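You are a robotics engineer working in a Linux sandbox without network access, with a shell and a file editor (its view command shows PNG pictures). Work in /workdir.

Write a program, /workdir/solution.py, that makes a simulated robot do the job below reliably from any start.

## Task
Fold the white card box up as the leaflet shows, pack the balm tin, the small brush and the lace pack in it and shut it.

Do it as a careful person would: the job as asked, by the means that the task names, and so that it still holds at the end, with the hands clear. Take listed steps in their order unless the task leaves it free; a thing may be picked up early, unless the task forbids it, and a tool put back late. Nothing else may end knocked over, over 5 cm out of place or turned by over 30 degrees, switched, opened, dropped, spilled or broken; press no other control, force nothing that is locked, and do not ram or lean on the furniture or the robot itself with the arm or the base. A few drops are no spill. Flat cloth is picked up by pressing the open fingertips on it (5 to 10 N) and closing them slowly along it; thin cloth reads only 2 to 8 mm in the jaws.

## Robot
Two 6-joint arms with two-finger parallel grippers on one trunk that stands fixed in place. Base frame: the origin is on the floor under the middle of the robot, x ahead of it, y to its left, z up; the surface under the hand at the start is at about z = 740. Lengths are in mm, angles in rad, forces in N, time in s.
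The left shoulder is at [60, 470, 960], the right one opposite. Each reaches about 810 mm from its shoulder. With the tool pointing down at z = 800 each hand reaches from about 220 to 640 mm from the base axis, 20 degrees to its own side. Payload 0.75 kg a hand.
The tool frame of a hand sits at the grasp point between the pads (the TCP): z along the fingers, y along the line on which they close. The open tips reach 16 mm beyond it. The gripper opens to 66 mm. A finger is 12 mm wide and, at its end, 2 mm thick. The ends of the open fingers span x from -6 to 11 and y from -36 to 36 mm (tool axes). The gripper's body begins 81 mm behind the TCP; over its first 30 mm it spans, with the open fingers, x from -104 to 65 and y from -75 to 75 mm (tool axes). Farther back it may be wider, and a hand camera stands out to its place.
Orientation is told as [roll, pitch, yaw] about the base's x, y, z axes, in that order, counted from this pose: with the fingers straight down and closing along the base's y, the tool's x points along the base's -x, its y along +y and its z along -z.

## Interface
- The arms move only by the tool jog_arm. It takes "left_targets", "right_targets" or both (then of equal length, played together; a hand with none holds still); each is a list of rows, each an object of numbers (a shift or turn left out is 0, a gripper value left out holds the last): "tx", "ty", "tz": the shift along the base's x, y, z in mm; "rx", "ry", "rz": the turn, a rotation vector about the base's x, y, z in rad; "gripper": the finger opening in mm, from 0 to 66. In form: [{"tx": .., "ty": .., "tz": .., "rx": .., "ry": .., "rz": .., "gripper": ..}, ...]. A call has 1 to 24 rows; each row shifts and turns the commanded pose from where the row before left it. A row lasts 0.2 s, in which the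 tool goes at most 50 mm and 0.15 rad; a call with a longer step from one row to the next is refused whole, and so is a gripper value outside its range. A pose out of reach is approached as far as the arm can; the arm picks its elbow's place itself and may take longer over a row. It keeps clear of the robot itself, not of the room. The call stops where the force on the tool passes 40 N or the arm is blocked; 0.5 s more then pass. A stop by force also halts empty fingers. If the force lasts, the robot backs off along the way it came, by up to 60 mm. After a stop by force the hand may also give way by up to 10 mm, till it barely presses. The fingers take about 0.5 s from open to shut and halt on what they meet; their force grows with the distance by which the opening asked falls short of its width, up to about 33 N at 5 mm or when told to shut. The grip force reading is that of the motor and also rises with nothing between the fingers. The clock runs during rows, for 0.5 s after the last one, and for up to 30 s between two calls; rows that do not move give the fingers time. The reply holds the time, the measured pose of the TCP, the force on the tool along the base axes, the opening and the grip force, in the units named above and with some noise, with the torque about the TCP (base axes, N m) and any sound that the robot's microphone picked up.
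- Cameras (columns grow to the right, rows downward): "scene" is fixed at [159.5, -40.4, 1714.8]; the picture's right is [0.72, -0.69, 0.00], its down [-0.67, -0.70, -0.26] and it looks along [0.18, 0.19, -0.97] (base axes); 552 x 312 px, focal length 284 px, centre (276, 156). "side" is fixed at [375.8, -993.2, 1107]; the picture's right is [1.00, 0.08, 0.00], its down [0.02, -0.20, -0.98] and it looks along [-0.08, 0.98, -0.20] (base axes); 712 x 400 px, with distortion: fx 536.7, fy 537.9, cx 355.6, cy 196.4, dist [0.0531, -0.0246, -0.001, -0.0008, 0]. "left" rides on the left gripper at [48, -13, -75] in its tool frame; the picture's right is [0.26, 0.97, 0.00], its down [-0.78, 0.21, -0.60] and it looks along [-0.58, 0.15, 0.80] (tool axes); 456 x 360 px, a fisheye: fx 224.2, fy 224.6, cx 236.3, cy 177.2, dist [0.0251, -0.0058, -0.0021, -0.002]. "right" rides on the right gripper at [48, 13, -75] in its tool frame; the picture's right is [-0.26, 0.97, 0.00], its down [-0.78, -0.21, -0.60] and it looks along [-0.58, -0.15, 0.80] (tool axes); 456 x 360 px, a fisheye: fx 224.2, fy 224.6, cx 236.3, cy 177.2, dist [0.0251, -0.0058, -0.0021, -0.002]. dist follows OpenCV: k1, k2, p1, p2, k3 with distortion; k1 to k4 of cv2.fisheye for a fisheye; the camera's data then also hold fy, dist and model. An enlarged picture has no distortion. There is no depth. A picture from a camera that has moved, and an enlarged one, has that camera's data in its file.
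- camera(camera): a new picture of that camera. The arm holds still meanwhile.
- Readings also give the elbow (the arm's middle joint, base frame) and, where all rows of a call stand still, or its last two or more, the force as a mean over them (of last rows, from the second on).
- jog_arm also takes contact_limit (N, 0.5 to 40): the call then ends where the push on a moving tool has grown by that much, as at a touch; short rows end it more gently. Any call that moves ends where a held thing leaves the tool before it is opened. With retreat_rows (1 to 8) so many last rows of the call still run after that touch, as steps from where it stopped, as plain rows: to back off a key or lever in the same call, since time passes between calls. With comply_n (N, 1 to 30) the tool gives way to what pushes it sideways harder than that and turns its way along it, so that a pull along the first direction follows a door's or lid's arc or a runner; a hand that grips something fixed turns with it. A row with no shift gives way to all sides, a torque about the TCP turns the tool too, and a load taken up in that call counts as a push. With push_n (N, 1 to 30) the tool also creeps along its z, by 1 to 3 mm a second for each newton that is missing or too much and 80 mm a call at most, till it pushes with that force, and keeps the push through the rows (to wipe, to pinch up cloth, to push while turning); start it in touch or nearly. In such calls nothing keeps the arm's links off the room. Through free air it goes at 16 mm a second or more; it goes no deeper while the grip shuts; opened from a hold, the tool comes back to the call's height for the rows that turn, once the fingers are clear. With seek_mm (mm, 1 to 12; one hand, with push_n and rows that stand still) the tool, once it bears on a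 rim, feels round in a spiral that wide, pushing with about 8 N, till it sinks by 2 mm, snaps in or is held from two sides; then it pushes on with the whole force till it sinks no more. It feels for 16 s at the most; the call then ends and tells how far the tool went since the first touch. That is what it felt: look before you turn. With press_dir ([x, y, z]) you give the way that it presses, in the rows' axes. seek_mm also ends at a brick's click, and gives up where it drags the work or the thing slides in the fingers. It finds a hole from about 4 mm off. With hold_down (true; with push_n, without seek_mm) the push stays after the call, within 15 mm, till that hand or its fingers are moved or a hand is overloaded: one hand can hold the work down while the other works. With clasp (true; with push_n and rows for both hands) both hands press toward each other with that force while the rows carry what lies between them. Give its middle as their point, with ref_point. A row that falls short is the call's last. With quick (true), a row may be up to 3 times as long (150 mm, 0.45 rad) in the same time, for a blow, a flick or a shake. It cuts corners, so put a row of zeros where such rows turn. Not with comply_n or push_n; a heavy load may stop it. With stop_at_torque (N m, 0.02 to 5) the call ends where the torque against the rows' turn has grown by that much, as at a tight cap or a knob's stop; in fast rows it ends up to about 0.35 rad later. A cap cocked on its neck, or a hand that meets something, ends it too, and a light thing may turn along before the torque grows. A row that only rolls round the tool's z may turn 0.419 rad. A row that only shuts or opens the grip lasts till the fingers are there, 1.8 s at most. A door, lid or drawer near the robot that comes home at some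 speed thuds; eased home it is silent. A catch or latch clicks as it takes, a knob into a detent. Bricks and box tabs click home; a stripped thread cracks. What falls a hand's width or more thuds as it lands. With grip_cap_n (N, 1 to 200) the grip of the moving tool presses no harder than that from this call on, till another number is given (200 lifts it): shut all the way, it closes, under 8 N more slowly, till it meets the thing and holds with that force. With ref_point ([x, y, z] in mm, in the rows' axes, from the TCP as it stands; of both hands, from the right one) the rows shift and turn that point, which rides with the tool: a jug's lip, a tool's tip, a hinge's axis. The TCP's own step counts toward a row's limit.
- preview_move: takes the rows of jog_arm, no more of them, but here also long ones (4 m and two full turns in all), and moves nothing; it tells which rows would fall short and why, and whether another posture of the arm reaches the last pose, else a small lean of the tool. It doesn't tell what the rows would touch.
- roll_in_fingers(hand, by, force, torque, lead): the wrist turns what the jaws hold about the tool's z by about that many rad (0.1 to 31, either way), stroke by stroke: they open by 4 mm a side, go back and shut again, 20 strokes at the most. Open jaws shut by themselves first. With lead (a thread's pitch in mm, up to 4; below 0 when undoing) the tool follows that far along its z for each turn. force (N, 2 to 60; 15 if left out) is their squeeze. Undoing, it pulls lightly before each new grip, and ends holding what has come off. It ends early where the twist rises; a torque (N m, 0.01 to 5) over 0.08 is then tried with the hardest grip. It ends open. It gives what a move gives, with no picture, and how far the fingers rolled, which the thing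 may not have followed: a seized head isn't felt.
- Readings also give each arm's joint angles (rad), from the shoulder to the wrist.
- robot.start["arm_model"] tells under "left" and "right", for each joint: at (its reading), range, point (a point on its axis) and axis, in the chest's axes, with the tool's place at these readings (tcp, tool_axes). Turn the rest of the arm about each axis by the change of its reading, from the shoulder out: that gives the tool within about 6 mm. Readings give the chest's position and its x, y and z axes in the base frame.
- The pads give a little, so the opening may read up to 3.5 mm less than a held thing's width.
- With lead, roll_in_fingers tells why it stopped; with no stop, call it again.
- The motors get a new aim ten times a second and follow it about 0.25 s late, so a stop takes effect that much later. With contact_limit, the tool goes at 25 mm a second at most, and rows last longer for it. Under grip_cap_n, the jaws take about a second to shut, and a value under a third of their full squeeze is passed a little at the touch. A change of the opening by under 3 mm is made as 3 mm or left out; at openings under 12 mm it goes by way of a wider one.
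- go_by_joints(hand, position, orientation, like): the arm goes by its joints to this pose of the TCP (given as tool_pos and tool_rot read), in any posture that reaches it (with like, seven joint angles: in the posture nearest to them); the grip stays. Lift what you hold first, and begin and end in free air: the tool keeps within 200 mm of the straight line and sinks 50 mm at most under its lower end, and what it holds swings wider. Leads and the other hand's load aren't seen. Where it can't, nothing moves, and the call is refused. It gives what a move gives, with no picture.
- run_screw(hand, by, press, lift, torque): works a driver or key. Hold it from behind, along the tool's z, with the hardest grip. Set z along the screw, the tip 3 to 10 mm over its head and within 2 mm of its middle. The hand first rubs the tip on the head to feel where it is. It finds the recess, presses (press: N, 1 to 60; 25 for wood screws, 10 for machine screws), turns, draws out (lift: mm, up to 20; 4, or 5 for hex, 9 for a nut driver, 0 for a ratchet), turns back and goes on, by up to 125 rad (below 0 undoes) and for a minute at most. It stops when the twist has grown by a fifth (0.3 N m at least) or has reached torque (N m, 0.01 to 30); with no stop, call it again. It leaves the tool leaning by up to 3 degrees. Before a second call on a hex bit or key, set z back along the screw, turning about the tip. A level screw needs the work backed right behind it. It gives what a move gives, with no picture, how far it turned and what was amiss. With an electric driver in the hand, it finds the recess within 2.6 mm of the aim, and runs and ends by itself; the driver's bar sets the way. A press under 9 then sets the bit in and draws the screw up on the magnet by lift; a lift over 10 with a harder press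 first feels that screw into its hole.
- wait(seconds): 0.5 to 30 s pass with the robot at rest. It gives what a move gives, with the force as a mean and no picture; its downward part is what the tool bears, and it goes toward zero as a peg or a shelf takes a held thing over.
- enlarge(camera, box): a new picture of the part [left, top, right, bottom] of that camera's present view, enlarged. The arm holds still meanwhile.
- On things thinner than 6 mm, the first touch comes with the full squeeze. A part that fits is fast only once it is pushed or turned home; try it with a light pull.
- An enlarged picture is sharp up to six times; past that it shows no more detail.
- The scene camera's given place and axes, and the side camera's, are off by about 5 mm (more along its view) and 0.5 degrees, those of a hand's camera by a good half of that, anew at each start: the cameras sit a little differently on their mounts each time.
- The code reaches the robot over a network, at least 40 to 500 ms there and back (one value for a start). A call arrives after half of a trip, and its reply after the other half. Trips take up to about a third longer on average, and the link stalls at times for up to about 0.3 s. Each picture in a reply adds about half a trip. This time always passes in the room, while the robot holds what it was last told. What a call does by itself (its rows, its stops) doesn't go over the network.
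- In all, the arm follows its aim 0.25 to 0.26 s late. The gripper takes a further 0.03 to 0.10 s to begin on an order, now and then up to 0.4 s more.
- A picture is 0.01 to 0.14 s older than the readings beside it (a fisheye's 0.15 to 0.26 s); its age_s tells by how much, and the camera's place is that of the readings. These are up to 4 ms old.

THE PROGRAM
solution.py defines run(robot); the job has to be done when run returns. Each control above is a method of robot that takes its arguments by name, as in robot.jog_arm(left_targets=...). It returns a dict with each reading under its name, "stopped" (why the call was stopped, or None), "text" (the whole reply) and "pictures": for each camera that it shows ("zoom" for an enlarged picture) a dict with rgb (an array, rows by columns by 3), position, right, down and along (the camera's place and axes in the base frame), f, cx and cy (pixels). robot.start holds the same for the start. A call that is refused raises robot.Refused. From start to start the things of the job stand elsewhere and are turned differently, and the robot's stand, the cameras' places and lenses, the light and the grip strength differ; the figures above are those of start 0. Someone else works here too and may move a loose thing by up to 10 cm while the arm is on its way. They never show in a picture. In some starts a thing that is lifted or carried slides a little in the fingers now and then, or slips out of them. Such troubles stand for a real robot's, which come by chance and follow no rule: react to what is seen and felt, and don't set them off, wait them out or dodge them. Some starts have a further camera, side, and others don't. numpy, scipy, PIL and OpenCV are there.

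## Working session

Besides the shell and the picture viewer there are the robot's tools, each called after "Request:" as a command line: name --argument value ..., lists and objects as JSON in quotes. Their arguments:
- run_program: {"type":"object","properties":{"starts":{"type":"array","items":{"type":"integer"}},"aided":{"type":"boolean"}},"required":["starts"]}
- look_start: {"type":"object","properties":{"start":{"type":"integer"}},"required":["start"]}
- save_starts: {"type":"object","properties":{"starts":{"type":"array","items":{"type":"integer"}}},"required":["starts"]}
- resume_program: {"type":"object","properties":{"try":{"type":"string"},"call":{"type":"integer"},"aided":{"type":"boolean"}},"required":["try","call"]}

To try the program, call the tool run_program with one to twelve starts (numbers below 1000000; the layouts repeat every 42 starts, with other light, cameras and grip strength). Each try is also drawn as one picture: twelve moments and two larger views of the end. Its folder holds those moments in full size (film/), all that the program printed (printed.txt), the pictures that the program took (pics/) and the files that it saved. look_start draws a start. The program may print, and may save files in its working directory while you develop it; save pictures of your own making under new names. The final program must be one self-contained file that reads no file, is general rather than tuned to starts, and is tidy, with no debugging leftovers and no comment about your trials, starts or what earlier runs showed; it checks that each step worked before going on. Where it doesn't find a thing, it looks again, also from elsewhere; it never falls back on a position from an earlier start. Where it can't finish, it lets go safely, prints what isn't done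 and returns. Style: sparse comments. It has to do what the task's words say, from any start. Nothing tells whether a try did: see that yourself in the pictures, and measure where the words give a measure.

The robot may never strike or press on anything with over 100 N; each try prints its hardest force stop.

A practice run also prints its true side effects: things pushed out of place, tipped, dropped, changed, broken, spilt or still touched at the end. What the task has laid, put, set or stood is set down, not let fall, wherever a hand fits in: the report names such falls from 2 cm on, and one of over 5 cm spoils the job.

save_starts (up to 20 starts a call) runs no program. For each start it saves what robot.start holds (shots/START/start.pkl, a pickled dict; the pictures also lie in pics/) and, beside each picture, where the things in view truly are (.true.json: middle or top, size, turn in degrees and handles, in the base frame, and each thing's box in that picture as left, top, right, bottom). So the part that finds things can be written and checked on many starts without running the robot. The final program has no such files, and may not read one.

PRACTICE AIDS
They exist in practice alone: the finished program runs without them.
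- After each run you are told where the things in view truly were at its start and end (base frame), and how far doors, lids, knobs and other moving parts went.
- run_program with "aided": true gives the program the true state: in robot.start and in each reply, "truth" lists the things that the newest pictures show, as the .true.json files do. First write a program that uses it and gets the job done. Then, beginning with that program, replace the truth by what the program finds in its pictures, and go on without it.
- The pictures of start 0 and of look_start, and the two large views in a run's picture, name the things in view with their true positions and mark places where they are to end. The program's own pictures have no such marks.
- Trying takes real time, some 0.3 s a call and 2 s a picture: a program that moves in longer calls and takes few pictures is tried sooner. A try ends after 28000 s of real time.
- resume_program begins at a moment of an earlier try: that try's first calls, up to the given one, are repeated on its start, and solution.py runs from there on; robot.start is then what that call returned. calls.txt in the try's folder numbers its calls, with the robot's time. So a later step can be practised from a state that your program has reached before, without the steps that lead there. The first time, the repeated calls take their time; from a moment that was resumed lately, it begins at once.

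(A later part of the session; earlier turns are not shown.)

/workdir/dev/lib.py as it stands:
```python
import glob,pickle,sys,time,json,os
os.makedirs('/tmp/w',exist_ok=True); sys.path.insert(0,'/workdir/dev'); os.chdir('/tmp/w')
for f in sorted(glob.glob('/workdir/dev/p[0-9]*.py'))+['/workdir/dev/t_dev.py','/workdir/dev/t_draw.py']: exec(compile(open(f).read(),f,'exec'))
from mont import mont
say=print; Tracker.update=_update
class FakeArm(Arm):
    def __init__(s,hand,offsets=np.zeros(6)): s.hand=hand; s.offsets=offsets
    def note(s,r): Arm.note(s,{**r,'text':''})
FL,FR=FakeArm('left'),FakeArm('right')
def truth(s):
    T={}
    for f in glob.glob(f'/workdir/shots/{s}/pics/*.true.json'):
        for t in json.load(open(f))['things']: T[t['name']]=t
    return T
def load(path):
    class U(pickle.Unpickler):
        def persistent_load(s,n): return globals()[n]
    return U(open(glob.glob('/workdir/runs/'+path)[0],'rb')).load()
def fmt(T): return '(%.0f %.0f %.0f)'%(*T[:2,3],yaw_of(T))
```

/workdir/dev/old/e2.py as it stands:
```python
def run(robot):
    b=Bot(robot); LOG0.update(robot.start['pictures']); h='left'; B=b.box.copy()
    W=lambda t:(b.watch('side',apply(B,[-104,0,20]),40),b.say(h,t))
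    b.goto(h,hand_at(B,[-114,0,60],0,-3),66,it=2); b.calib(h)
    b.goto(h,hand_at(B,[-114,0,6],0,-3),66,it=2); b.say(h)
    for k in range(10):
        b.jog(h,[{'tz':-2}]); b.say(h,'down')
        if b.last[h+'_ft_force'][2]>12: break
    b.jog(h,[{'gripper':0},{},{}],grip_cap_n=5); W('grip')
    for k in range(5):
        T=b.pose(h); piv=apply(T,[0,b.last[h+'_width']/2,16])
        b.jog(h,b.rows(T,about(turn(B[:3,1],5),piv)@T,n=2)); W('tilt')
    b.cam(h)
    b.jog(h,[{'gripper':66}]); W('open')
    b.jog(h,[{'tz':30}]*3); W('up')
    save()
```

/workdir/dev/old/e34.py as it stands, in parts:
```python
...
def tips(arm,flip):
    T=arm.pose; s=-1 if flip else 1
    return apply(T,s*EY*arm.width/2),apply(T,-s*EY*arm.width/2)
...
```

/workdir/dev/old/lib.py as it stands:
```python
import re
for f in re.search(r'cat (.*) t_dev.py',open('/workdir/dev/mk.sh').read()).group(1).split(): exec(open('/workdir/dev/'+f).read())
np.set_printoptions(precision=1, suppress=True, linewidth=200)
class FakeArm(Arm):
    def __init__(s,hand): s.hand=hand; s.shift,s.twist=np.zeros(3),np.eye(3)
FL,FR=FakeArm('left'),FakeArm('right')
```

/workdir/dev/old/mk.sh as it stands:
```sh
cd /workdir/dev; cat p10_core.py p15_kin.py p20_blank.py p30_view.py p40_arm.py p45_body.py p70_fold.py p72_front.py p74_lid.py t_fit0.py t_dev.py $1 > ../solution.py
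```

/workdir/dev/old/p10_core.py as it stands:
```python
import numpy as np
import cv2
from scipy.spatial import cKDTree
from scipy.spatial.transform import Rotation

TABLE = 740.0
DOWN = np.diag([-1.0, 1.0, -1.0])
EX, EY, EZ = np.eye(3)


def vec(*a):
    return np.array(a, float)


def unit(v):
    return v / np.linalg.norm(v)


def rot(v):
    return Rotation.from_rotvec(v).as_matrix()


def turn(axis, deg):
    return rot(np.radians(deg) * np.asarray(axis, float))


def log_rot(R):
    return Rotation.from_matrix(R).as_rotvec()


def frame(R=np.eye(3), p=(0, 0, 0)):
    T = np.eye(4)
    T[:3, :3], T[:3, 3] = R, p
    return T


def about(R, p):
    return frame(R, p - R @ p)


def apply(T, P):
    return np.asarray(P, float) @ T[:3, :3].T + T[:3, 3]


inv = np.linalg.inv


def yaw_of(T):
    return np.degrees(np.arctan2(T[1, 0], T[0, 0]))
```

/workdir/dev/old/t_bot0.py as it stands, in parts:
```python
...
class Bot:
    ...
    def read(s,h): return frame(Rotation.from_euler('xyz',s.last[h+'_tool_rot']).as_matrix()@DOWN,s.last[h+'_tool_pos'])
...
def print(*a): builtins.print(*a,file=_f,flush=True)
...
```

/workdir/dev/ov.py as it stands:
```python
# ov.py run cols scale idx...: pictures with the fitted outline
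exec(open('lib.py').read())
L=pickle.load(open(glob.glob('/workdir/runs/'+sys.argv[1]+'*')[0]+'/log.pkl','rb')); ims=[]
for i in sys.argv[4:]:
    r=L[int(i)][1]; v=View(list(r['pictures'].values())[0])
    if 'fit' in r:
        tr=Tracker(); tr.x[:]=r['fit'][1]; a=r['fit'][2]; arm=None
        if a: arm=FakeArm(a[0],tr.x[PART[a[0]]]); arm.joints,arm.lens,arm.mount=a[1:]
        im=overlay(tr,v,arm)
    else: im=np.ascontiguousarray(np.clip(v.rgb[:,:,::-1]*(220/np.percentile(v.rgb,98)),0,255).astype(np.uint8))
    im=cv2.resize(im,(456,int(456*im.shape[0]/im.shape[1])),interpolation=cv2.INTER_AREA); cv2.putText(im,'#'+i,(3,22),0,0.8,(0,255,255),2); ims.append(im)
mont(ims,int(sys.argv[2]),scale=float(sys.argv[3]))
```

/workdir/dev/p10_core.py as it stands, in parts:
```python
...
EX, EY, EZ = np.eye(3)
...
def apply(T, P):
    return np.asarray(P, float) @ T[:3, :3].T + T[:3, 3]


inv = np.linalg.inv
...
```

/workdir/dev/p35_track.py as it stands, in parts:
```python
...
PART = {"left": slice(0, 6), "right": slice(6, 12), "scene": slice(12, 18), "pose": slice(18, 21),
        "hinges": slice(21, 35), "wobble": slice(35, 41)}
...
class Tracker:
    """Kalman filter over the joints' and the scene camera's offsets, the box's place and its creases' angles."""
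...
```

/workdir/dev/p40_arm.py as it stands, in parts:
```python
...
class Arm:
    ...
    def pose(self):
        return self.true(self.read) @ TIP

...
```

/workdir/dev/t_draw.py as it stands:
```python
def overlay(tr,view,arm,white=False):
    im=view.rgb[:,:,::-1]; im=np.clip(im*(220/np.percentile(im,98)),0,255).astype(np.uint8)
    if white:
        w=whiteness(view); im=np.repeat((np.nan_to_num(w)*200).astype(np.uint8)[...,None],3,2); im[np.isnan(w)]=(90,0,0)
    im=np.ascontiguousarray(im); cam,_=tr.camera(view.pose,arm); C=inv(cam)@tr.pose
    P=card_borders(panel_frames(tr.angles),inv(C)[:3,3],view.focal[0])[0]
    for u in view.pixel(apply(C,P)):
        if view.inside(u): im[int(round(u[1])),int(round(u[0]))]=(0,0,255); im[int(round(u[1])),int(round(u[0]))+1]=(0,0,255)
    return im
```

```bash
cd /workdir/dev; cat > tips.py <<'E'
# tips.py run hand i0 i1: both fingertips in the last fitted box frame
exec(open('lib.py').read())
L=pickle.load(open(glob.glob(f'/workdir/runs/{sys.argv[1]}')[0]+'/log.pkl','rb')); h=sys.argv[2]; tr=Tracker(); a=FakeArm(h,tr.x[PART[h]])
if len(sys.argv)>5: tr.x[:]=load(sys.argv[5])['job'].box.x
for i,(n,r) in enumerate(L[:int(sys.argv[4])+1]):
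    if 'fit' in r: tr.x[:]=r['fit'][1]
    if i<int(sys.argv[3]): continue
    if 'fit' in r: print(i,'look',fmt(tr.pose),'true',fmt(r['true']['pose']))
    if h+'_targets' in r['kw']:
        a.note(r); T=inv(tr.pose)@a.pose; p=sorted([apply(T,s*a.width/2*EY) for s in (-1,1)],key=lambda p:p[0]+p[1]*0.9)
        print(i,'%2d'%len(r['kw'][h+'_targets']),'%.0f %.0f %.1f | %.0f %.0f %.1f'%(*p[0],*p[1]),'w%.0f g%.0f'%(a.width,a.squeeze),'F%.0f %.0f %.0f'%tuple(tr.pose[:3,:3].T@a.force),(r['stopped'] or '')[24:50])
E
python3 tips.py 048_start12 right 1132 1146; echo; python3 tips.py 048_start0 left 640 668; python3 ov.py 048_start12 3 0.8 1132 1141 1147 1242 1251 1253
```

```text
1132 look (367 60 -9) true (362 55 -9)
1133  1 -126 -121 78.2 | -100 -121 78.1 w26 g0 F3 9 -2 
1134  1 -112 -117 69.1 | -112 -117 69.1 w0 g16 F1 0 3 
1135  1 -113 -120 59.1 | -113 -120 59.1 w0 g17 F0 -3 1 
1136  1 -113 -120 28.8 | -113 -120 28.8 w0 g17 F0 1 3 
1137 19 -108 -37 23.0 | -78 -37 22.8 w30 g0 F-4 -9 2 
1138  1 -107 -35 24.9 | -77 -35 24.9 w29 g0 F-2 -8 2 
1139  1 -106 -34 25.2 | -77 -34 25.3 w29 g0 F-1 -0 0 
1141  3 -98 -37 21.5 | -83 -37 21.5 w15 g0 F1 9 -4 
1143  6 -111 -74 28.9 | -58 -74 29.0 w53 g0 F0 10 -2 
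1144  2 -102 -84 69.8 | -48 -84 69.6 w54 g0 F1 1 -4 
1145  1 -123 -100 98.7 | -57 -100 98.8 w66 g0 F2 10 -2 
1146  1 -124 -104 94.8 | -58 -104 94.8 w66 g0 F3 8 -2 

640 look (379 180 -10) true (377 180 -10)
641  5 -132 202 26.0 | -66 202 25.7 w66 g0 F1 1 4 
642  1 -133 200 3.5 | -67 200 6.6 w66 g0 F1 -1 2 
643  1 -133 200 -1.6 | -68 200 1.5 w66 g0 F-1 1 11 
644  1 -133 200 -1.8 | -67 200 1.5 w66 g0 F-6 1 37 
645  1 -132 200 -1.5 | -71 200 1.4 w61 g0 F-1 -0 8 and): the force on the too
646  7 -107 199 42.7 | -59 199 2.5 w63 g0 F-6 -0 8 
647  4 -118 200 31.3 | -59 200 2.0 w65 g0 F6 -1 -0 
648  4 -132 201 64.5 | -67 201 64.4 w66 g0 F6 -1 -2 
649  3 -68 258 100.9 | -2 258 101.7 w66 g0 F-5 -0 -0 
650 look (382 179 -10) true (378 179 -10)
651  5 -176 260 109.1 | -110 261 108.7 w66 g0 F6 0 -1 
652  1 -180 261 102.5 | -114 261 102.9 w66 g0 F3 -0 2 
653 look (381 179 -10) true (378 179 -10)
654  5 -132 201 25.8 | -66 201 26.2 w66 g0 F1 -0 4 
655  1 -132 200 3.6 | -66 200 6.5 w66 g0 F1 0 2 
656  1 -132 200 -1.4 | -66 200 1.6 w66 g1 F-1 1 11 
657  1 -132 201 -1.6 | -66 200 1.5 w66 g1 F-6 2 36 
658  1 -132 200 -1.6 | -69 200 1.3 w63 g0 F-1 0 -1 and): the force on the too
659  7 -117 199 42.8 | -68 199 2.4 w63 g0 F-4 -1 6 
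660  4 -127 199 31.5 | -69 199 2.0 w66 g0 F6 -2 1 
661  4 -133 201 64.6 | -67 201 64.2 w66 g0 F5 -1 -3 
662  3 -67 260 101.0 | -1 260 101.8 w66 g0 F-6 0 1 
663 look (381 179 -10) true (378 179 -10)
664  5 -176 260 108.5 | -110 260 108.6 w66 g0 F5 1 -2 
665  1 -181 259 103.0 | -115 259 103.2 w66 g0 F3 0 2 
666 look (380 179 -10) true (378 179 -10)
667  5 -132 200 25.2 | -66 200 25.3 w66 g0 F1 0 3 
668  1 -132 200 3.6 | -66 200 6.9 w66 g0 F1 -1 3 Traceback (most recent call last):
  File "/workdir/dev/ov.py", line 5, in <module>
    r=L[int(i)][1]; v=View(list(r['pictures'].values())[0])
                           ~~~~~~~~~~~~~~~~~~~~~~~~~~~~^^^
IndexError: list index out of range
```

```bash
cd /workdir/dev; grep -E "swept|shut" ../runs/048_start12/out.txt | sed -n '1,8p' | cut -c1-120; grep -E "swept|shut" ../runs/048_start0/out.txt | sed -n '3,4p;13,14p'| cut -c1-120; sed -n '/#1356/,$p' ../runs/048_start6/out.txt | cut -c1-130 | head -30; python3 ov.py 048_start12 3 0.8 1132 1140 1147 1242 1264 1291
```

```text
#1109 swept [ 88.8 -32.7  25.7] w27.6 g0 Fz0 | sideR=75 fearR=155 | 361 55 741 -9 0
#1111 shut [ 91.8 -31.9  27.3] w15.0 g0 Fz1 | sideR=79 fearR=168 | 361 55 741 -9 0
#1140 swept [-91.4 -34.3  25.3] w29.4 g0 Fz0 | inner=22 sideL=107 fearL=3 | 375 60 741 -7 0
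#1142 shut [-90.9 -36.5  21.5] w15.0 g0 Fz-4 | sideL=101 | 375 60 741 -7 0
#1157 swept [-89.2 -36.7  23.5] w29.7 g0 Fz-2 |  | 376 57 741 -6 0
#1159 shut [-91.2 -35.4  23.7] w11.5 g0 Fz-3 | sideL=84 | 376 57 741 -6 0
#1261 swept [-89.6  38.5  27.7] w27.3 g0 Fz1 |  | 422 15 742 -6 0
#1263 shut [-88.5  33.6  27.7] w14.3 g0 Fz0 |  | 422 15 742 -6 0
#1087 swept [-100.7  -21.6   26.1] w29.0 g0 Fz-1 | sideL=97 fearL=5 | 391 88 741 -18 0
#1089 shut [-92.9 -33.8  23.2] w14.7 g0 Fz-4 | sideL=100 fearL=7 | 389 85 741 -18 0
#1204 swept [-87.8  37.6  27.4] w29.1 g0 Fz3 | inner=22 fearR=106 sideL=89 fearL=2 bearL=16 | 397 30 742 -7 0
#1206 shut [-86.3  36.9  27.2] w14.9 g0 Fz2 | sideL=82 bearL=14 | 398 30 742 -7 0
#1356 shift (392 110 0) (380 105 0) 11.3
#1362 look l ok 136/180 err -1 -0 -0 top 11/1?1 inner 14/26?1 fearR 93/1?0
#1376 look l BAD 84/182 err -5 1 -1 top 11/1?1 inner 14/26?1 fearR 93/1?0
#1385 look r BAD 1/161 err -6 -0 -1 top 11/1?1 inner 14/26?1 fearR 93/1?0
#1385 look r BAD 58/158 err -6 -0 -1 top 11/1?1 inner 14/26?1 fearR 93/1?0
#1391 look s ok 375/514 err -2 -1 -1 top 12/1?1 inner 14/26?1 fearR 93/1?0
#1396 look r ok 134/201 err -0 -3 -1 top 11/1?1 inner 14/26?1 fearR 93/1?0
#1419 look r BAD 41/201 err -1 -17 0 fearR 93/1?0
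#1419 look r ok 136/217 err 0 -1 -1 inner 11/25?5 fearR 93/1?0
#1454 squeezed [-58.1 -72.1   5.1] w2.0 g18 Fz1 | sideL=85 fearL=88 | 377 116 742 1 0
#1469 ridge [ 79.5 -65.4  41.3] w0.0 g26 Fz3 |  | 378 118 744 1 1
#1475 ridge [ 79.7 -65.7  20.3] w0.0 g26 Fz3 | sideR=65 sideL=83 | 378 118 744 1 2
#1480 ridge [ 78.8 -65.6   3. ] w0.0 g26 Fz10 | sideR=54 | 380 117 744 1 2
#1490 ridge [ 84.5 -72.    2.5] w0.0 g26 Fz25 |  | 386 113 745 0 2
#1498 STOP 1 (left hand): the force on the tool 
#1499 ridge [ 86.  -77.4   4.3] w0.0 g0 Fz0 | sideR=60 fearL=90 | 393 110 745 -1 2
#1509 look s ok 236/380 err -3 2 0 front 90/0?2 top 79/0?2 inner 100/25?2 sideR 89/66?2 fearR 90/1?2
MARK front 1509Traceback (most recent call last):
  File "/workdir/dev/ov.py", line 5, in <module>
    r=L[int(i)][1]; v=View(list(r['pictures'].values())[0])
                           ~~~~~~~~~~~~~~~~~~~~~~~~~~~~^^^
IndexError: list index out of range
```

```bash
cd /workdir/dev; ls; wc -l p*.py; cat mk.sh; cat e2.py
```

```text
d1.py
d2.py
d3.py
d4.py
d5.py
d6.py
d7.py
d8.py
d9.py
d_lay.py
e1.py
e2.py
ed.py
last.sh
lib.py
mk.sh
mont.py
o.sh
old
ov.py
p10_core.py
p15_kin.py
p20_blank.py
p30_view.py
p35_track.py
p38_bench.py
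p40_arm.py
p45_body.py
p60_cell.py
p64_things.py
p70_fold.py
p72_front.py
p74_lid.py
p90_job.py
pl.py
show.py
t_dev.py
t_draw.py
tips.py
   85 p10_core.py
   44 p15_kin.py
  147 p20_blank.py
   96 p30_view.py
  182 p35_track.py
  111 p38_bench.py
  141 p40_arm.py
   23 p45_body.py
  268 p60_cell.py
  128 p64_things.py
  173 p70_fold.py
  110 p72_front.py
  112 p74_lid.py
   71 p90_job.py
   11 pl.py
 1702 total
cd /workdir/dev; cat p[0-9]*.py t_dev.py $1 > ../solution.py; python3 -m pyflakes ../solution.py 2>/dev/null | head; python3 -m py_compile ../solution.py
VARIANTS=[(20,6,21),(30,6,21),(20,12,21),(26,0,26)]
def variant(k):
    DEV['n']=DEV.get('n',-1)+1; v=VARIANTS[DEV['n']%len(VARIANTS)]; DEV['used']=v; return v
DEV['variant']=variant
@guarded
def run(robot):
    j=fresh(robot,Job); DEV['cam']='scene'; DEV['show']=('shut','swept','squeezed','ridge')
    j.survey(); j.calibrate(j.right); j.park(j.right); mark('cal')
    j.make_room(); mark('room')
    j.bend_panels(); j.turn_ears(); j.close_front()
```

```bash
cd /workdir/dev; cat p10_core.py p20_blank.py p40_arm.py
```

```text
import numpy as np
import cv2
from scipy.optimize import least_squares
from scipy.spatial import cKDTree
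from scipy.spatial.transform import Rotation

TABLE = 740.0
DOWN = np.diag([-1.0, 1.0, -1.0])
EX, EY, EZ = np.eye(3)


def vec(*a):
    return np.array(a, float)


def unit(v):
    return v / np.linalg.norm(v)


def unit_rows(v):
    return v / (np.linalg.norm(v, axis=-1, keepdims=True) + 1e-9)


def dots(a, b):
    return (a * b).sum(-1, keepdims=True)


def rot(v):
    return cv2.Rodrigues(np.asarray(v, float))[0]


def turn(axis, deg):
    return rot(np.radians(deg) * np.asarray(axis, float))


def log_rot(R):
    return Rotation.from_matrix(R).as_rotvec()


def frame(R=np.eye(3), p=(0, 0, 0)):
    T = np.eye(4)
    T[:3, :3], T[:3, 3] = R, p
    return T


def about(R, p):
    return frame(R, p - R @ p)


def apply(T, P):
    return np.asarray(P, float) @ T[:3, :3].T + T[:3, 3]


inv = np.linalg.inv


def yaw_of(T):
    return np.degrees(np.arctan2(T[1, 0], T[0, 0]))


def planar(x, y, yaw, z=TABLE):
    return frame(turn(EZ, yaw), (x, y, z))


def between(A, B, share):
    R = rot(share * log_rot(B[:3, :3] @ A[:3, :3].T)) @ A[:3, :3]
    return frame(R, A[:3, 3] + share * (B[:3, 3] - A[:3, 3]))


def gap(A, B):
    return np.linalg.norm(B[:3, 3] - A[:3, 3]), np.degrees(np.linalg.norm(log_rot(B[:3, :3] @ A[:3, :3].T)))


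def raised(T, by):
    return frame(p=by * EZ) @ T


def grid(*axes):
    return np.stack(np.meshgrid(*axes, indexing="ij"), -1).reshape(-1, len(axes))


class Stuck(Exception):
    """A step that can't be brought about."""


# The blank in its own frame: origin in the middle of the floor panel, lid toward +y, z up.
HALF = 1.5


def mirrored(half):
    return half + [(-x, y) for x, y in half[::-1]]


def blank_panels():
    """name: (parent, point on the crease, crease axis, outline)"""
    panels = {
        "floor": (None, (0, 0), (1, 0), mirrored([(91.5, -71.5), (91.5, 71.5)])),
        "front": ("floor", (0, -71.5), (-1, 0), mirrored([(93.5, -120.5), (93.5, -71.5)])),
        "top": ("front", (0, -120.5), (-1, 0), mirrored([(89.5, -127.4), (89.5, -120.5)])),
        "inner": ("top", (0, -127.4), (-1, 0), mirrored(
            [(33, -175), (35, -177.7), (66.3, -177.7), (68.3, -175), (86.5, -175), (89.5, -127.4)])),
        "back": ("floor", (0, 71.5), (1, 0), mirrored([(92, 71.5), (92, 120.6)])),
        "lid": ("back", (0, 120.6), (1, 0), mirrored([(87.2, 120.6), (87.2, 253.6)])),
        "flap": ("lid", (0, 253.6), (1, 0), mirrored([(81.5, 253.6), (71, 294)])),
    }
    for tag, s in (("R", 1), ("L", -1)):
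        def side(pts):
            return [(s * x, y) for x, y in pts[::s]]
        panels["side" + tag] = ("floor", (91.5 * s, 0), (0, -s),
                                side([(91.5, -68.2), (141, -68.2), (141, 68.2), (91.5, 68.2)]))
        panels["fear" + tag] = ("side" + tag, (0, -68.2), (-1, 0),
                                side([(95.3, -127.7), (129, -127.7), (139, -108), (139, -68.2), (95.3, -68.2)]))
        panels["bear" + tag] = ("side" + tag, (0, 68.2), (1, 0),
                                side([(95.3, 68.2), (139, 68.2), (139, 105.5), (129.5, 124), (95.3, 124)]))
        panels["wing" + tag] = ("lid", (87.2 * s, 0), (0, -s),
                                side([(87.2, 127), (96, 128.7), (103.8, 133.7), (111.4, 142), (121.3, 156.7),
                                      (128.5, 172.4), (128.5, 231.2), (87.2, 246.6)]))
    return panels


PANELS = blank_panels()
NAMES = list(PANELS)
HINGES = NAMES[1:]
INDEX = {n: i for i, n in enumerate(NAMES)}
PARENT = np.array([INDEX.get(PANELS[n][0], 0) for n in NAMES])
SLOTS = [[(s * x, y) for x, y in [(32, -67.3), (32, -62.8), (68.8, -62.8), (68.8, -67.3)][::s]] for s in (1, -1)]


def panel_frames(angles):
    """Flat blank coordinates to the box frame, for each panel."""
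    out = [np.eye(4)]
    for name in HINGES:
        parent, point, axis, _ = PANELS[name]
        out.append(out[INDEX[parent]] @ about(turn((*axis, 0), angles.get(name, 0.0)), vec(*point, 0)))
    return np.array(out)


def carried_by(name):
    kids = [n for n in NAMES if PANELS[n][0] == name]
    return [INDEX[name]] + [i for k in kids for i in carried_by(k)]


def label_map():
    labels = np.full((1000, 600), 255, np.uint8)
    for i, outline in enumerate([PANELS[n][3] for n in NAMES]):
        cv2.fillPoly(labels, [np.round((np.array(outline) + (150, 190)) * 32).astype(np.int32)], i, shift=4)
    return labels


LABELS = label_map()


def label_at(xy):
    ij = np.round((np.nan_to_num(xy[..., :2]) + (150, 190)).clip(-1, 600) * 2).astype(int)
    return LABELS[ij[..., 1].clip(0, 999), ij[..., 0].clip(0, 599)]


def edge_samples(step=4.0):
    """Points along the cut edges, and along the creases: place, outward normal and panel."""
    cuts, creases = [], []
    for i, outline in [(INDEX[n], PANELS[n][3]) for n in NAMES] + [(0, s) for s in SLOTS]:
        pts = np.array(outline, float)
        for a, b in zip(pts, np.roll(pts, -1, 0)):
            length = np.linalg.norm(b - a)
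            t = (b - a) / length
            count = int(round(length / step))
            for k in range(count):
                p, n = a + (k + 0.5) / count * (b - a), vec(t[1], -t[0])
                beyond = label_at(p + 1.1 * n)
                if beyond in (255, i) or beyond == PARENT[i]:
                    (cuts if beyond in (255, i) else creases).append((*p, 0, *n, 0, i))
    return [(r[:, :3], r[:, 3:6], r[:, 6].astype(int)) for r in map(np.array, (cuts, creases))]


CUT_EDGES, CREASE_LINES = edge_samples()


def card_points(angles, step=6.0):
    """Points all over the panels, in the box frame."""
    P = grid(np.arange(-140, 141, step), np.arange(-174, 295, step), [0.0])
    P, panel = P[label_at(P) < 255], label_at(P)[label_at(P) < 255]
    return placed(panel_frames(angles), np.r_[P, CUT_EDGES[0]], np.r_[P, CUT_EDGES[0]], np.r_[panel, CUT_EDGES[2]])[0]


def first_hit(frames, eye, points, *skip):
    """Along each ray from eye through a point: the share of that way to the first panel that isn't skipped."""
    e = np.einsum("pji,pj->pi", frames[:, :3, :3], eye - frames[:, :3, 3])[:, None]
    d = (points - eye) @ frames[:, :3, :3]
    t = (np.sign(e[..., 2]) * HALF - e[..., 2]) / np.where(abs(d[..., 2]) < 1e-9, 1e-9, d[..., 2])
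    panel = np.arange(len(NAMES))[:, None]
    hit = (t > 0) & (label_at(e + t[..., None] * d) == panel)
    for own in skip:
        hit &= panel != own
    return np.where(hit, t, np.inf).min(0)


def placed(frames, at, out, panel):
    M = frames[panel]
    return np.einsum("nij,nj->ni", M[:, :3, :3], at) + M[:, :3, 3], np.einsum("nij,nj->ni", M[:, :3, :3], out), M[:, :3, 2]


def cut_borders(frames, eye, focal):
    middle, out, up = placed(frames, *CUT_EDGES)
    panel, far, sight = CUT_EDGES[2], np.linalg.norm(eye - middle, axis=1), unit_rows(eye - middle)
    up = up * np.sign(dots(sight, up))
    face, cut = dots(sight, up), dots(sight, out)
    near, rear = middle + HALF * up, middle - HALF * up
    seen = first_hit(frames, eye, near - out, panel) > 1 - 1 / far
    behind = first_hit(frames, eye, np.where(cut > 0, rear + 3.5 * unit_rows(face * out - cut * up), near + 4 * out), panel)
    backed, brown = np.isfinite(behind), 2 * HALF * cut[:, 0] * focal / far > 1.2
    upper = seen & np.where(face[:, 0] > 0.12, brown | ~backed, brown & backed)
    lower = seen & brown & backed & (behind > 1 + 3 / far)
    along = np.cross(up, out)
    return [[v[upper] for v in (near, along, out - up * (cut > 0), panel)], [v[lower] for v in (rear, along, up, panel)]]


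def crease_borders(frames, eye):
    middle, out, up = placed(frames, *CREASE_LINES)
    panel = CREASE_LINES[2]
    into_parent, along = placed(frames, *CREASE_LINES[:2], PARENT[panel])[1], np.cross(up, out)
    off = unit_rows(np.cross(eye - middle, along))
    off *= np.sign(dots(off, out - into_parent))
    rim = (dots(off, out) > -0.05) & (dots(off, into_parent) < 0.05)
    free = np.isinf(first_hit(frames, eye, middle + 2.5 * off)) & np.isinf(first_hit(frames, eye, middle + 6 * off))
    return [v[rim[:, 0] & free] for v in (middle + HALF * off, along, off, PARENT[panel])]


def card_borders(frames, eye, focal):
    """Where a camera sees the white of the card end: place, tangent, the way off the white, and panel."""
    return [np.concatenate(v) for v in zip(*cut_borders(frames, eye, focal), crease_borders(frames, eye))]


def stance(K, at, lean=0.0, pitch=0.0, flip=False, side=0.0):
    """Fingertip frame, closing along K's x and leaning toward it; the point side mm along the jaws is put at at."""
    R = turn(EY, lean) @ turn(EX, pitch) @ turn(EZ, -90) @ DOWN
    return K @ frame(R @ turn(EZ, 180 * flip), vec(*at) - side * R[:, 1])


class Arm:
    """One arm. Its poses are frames midway between the fingertips, with the joints' offsets taken out."""

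    def __init__(self, robot, hand, offsets):
        self.robot, self.hand, self.offsets = robot, hand, offsets
        self.note(robot.start)
        self.lens = self.mount = self.other = None

    def note(self, reply):
        def get(key):
            return np.array(reply[f"{self.hand}_{key}"], float)
        self.read = frame(Rotation.from_euler("xyz", get("tool_rot")).as_matrix() @ DOWN, get("tool_pos"))
        self.joints = get("joint angles")[[0, 1, 3, 4, 5, 6]]
        self.force, self.torque = get("ft_force"), get("wrist_torque")
        self.width, self.squeeze = float(get("width")), float(get("grasp_force"))
        self.heard = reply["text"].partition("heard")[2].split("\n")[0]

    def true(self, read):
        return chain(self.hand, self.joints + self.offsets)[0] @ inv(chain(self.hand, self.joints)[0]) @ read

    @property
    def pose(self):
        return self.true(self.read) @ TIP

    def solve(self, T):
        return joints_for(self.hand, T @ inv(TIP))

    def raw(self, T, near):
        """What the readings tell when the fingertips are at T, and the joints' true angles there."""
        q = nearest_wrist(self.solve(T), near)
        return chain(self.hand, q - self.offsets)[0] @ inv(chain(self.hand, q)[0]) @ T @ inv(TIP), q

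    def picture(self):
        return View(self.robot.camera(camera=self.hand)["pictures"][self.hand])

    def send(self, rows, **options):
        for i in range(0, len(rows), 24):
            reply = self.robot.jog_arm(**{self.hand + "_targets": rows[i:i + 24]}, **options)
            self.note(reply)
            self.other.note(reply)
            if reply["stopped"]:
                return False
        return True

    def play(self, poses, grips=None, start=None, step=38.0, swing=7.0, **options):
        """Through these poses in one go, counted from start (else from where the hand is)."""
        A, rows = self.pose if start is None else start, []
        P, q = self.raw(A, self.joints)
        for i, B in enumerate(poses):
            far, angle = gap(A, B)
            count = int(max(far / step, angle / swing)) + 1
            for k in range(count):
                Q, q = self.raw(between(A, B, (k + 1) / count), q)
                move = np.r_[Q[:3, 3] - P[:3, 3], log_rot(Q[:3, :3] @ P[:3, :3].T)]
                parts = int(max(np.linalg.norm(move[:3]) / 49, np.linalg.norm(move[3:]) / 0.148)) + 1
                row = dict(zip(("tx", "ty", "tz", "rx", "ry", "rz"), map(float, move / parts)))
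                if grips is not None and grips[i] is not None:
                    row["gripper"] = float(np.clip(grips[i], 0, 66))
                rows, P = rows + [row] * parts, Q
            A = B
        return self.send(rows, **options)

    def go(self, T, grip=None, within=1.5, tries=4, **options):
        """To a pose in free air, correcting till it is there."""
        stops = 0
        for _ in range(tries):
            stops += not self.play([T], [grip], **options)
            if stops > 1:
                return False
            far, angle = gap(self.pose, T)
            if far < within and angle < within / 2:
                break
        return gap(self.pose, T)[0] < max(8, within)

    def nudge(self, by, grip=None, **options):
        return self.play([frame(p=by) @ self.pose], [grip], **options)

    def grip(self, width, cap=200):
        return self.send([{"gripper": float(width)}], grip_cap_n=cap)

    def tipped(self, T, span=562.0):
        """T, leant toward the shoulder about its fingertips as far as the reach asks for."""
        axis = unit(np.cross(T[:3, 3] - SHOULDER[self.hand], EZ))
        for angle in range(0, 50, 2):
            leant = about(turn(axis, angle), T[:3, 3]) @ T
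            if np.linalg.norm(apply(leant, -216 * EZ) - SHOULDER[self.hand]) < span:
                break
        return leant

    def strain(self, poses):
        """How awkward runs of poses are for the joints: 0 if easy, over 10 if they can't be done."""
        poses = np.asarray(poses)
        q = self.solve(poses)
        q[..., 3::2] = np.unwrap(q[..., 3::2], axis=-2)
        room = np.minimum(q - JOINT_LOW, JOINT_HIGH - q).min((-1, -2))
        span = np.linalg.norm(poses[..., :3, 3] - 216 * poses[..., :3, 2] - SHOULDER[self.hand], axis=-1).max(-1)
        worst = np.max([(0.35 - room) / 0.3, (0.45 - q[..., 4].min(-1)) / 0.4, (span - 555) / 45], 0)
        return 10 * worst.clip(0) ** 2

    def travel(self, T, grip=None, height=TABLE + 130, within=4.0):
        """Up, across by the joints' way, and down to T."""
        first, top = (raised(P, max(0, height - P[2, 3])) for P in (self.pose, T))
        poses = [first]
        start, end = nearest_wrist(self.solve(poses[0]), self.joints), self.solve(top)
        count = int(abs(end - start).max() / 0.35) + 1
        for k in range(1, count):
            R = chain(self.hand, start + (end - start) * k / count)[0][:3, :3]
            poses.append(frame(R, between(poses[0], top, k / count)[:3, 3]))
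        self.play(poses + [top], [None] + [grip] * len(poses))
        if gap(self.pose, top)[0] > 30 and not self.go(top, grip, 15):
            raise Stuck(f"the {self.hand} arm is held up on its way")
        return self.go(T, grip, within)

    def press(self, force, most=50.0):
        """Down in small steps till the reading has that force."""
        while self.force[2] < force and most > 0:
            step = float(np.clip((force - self.force[2]) / 2.5, 1.0, 5.0))
            most -= step
            if not self.send([{"tz": -step}]):
                return False
        return self.force[2] >= force

    def slide(self, T, force):
        """Along the table to T, keeping up the press."""
        for _ in range(int(gap(self.pose, T)[0] / 25 + gap(self.pose, T)[1] / 8) + 4):
            far, angle = gap(self.pose, T)
            if far < 3 and angle < 1.5:
                break
            B = between(self.pose, T, 1 / max(1, far / 25, angle / 8))
            B[2, 3] = self.pose[2, 3] + np.clip((self.force[2] - force) / 4, -2, 3)
            if not self.play([B], step=9, swing=3):
                return False
        return True
```

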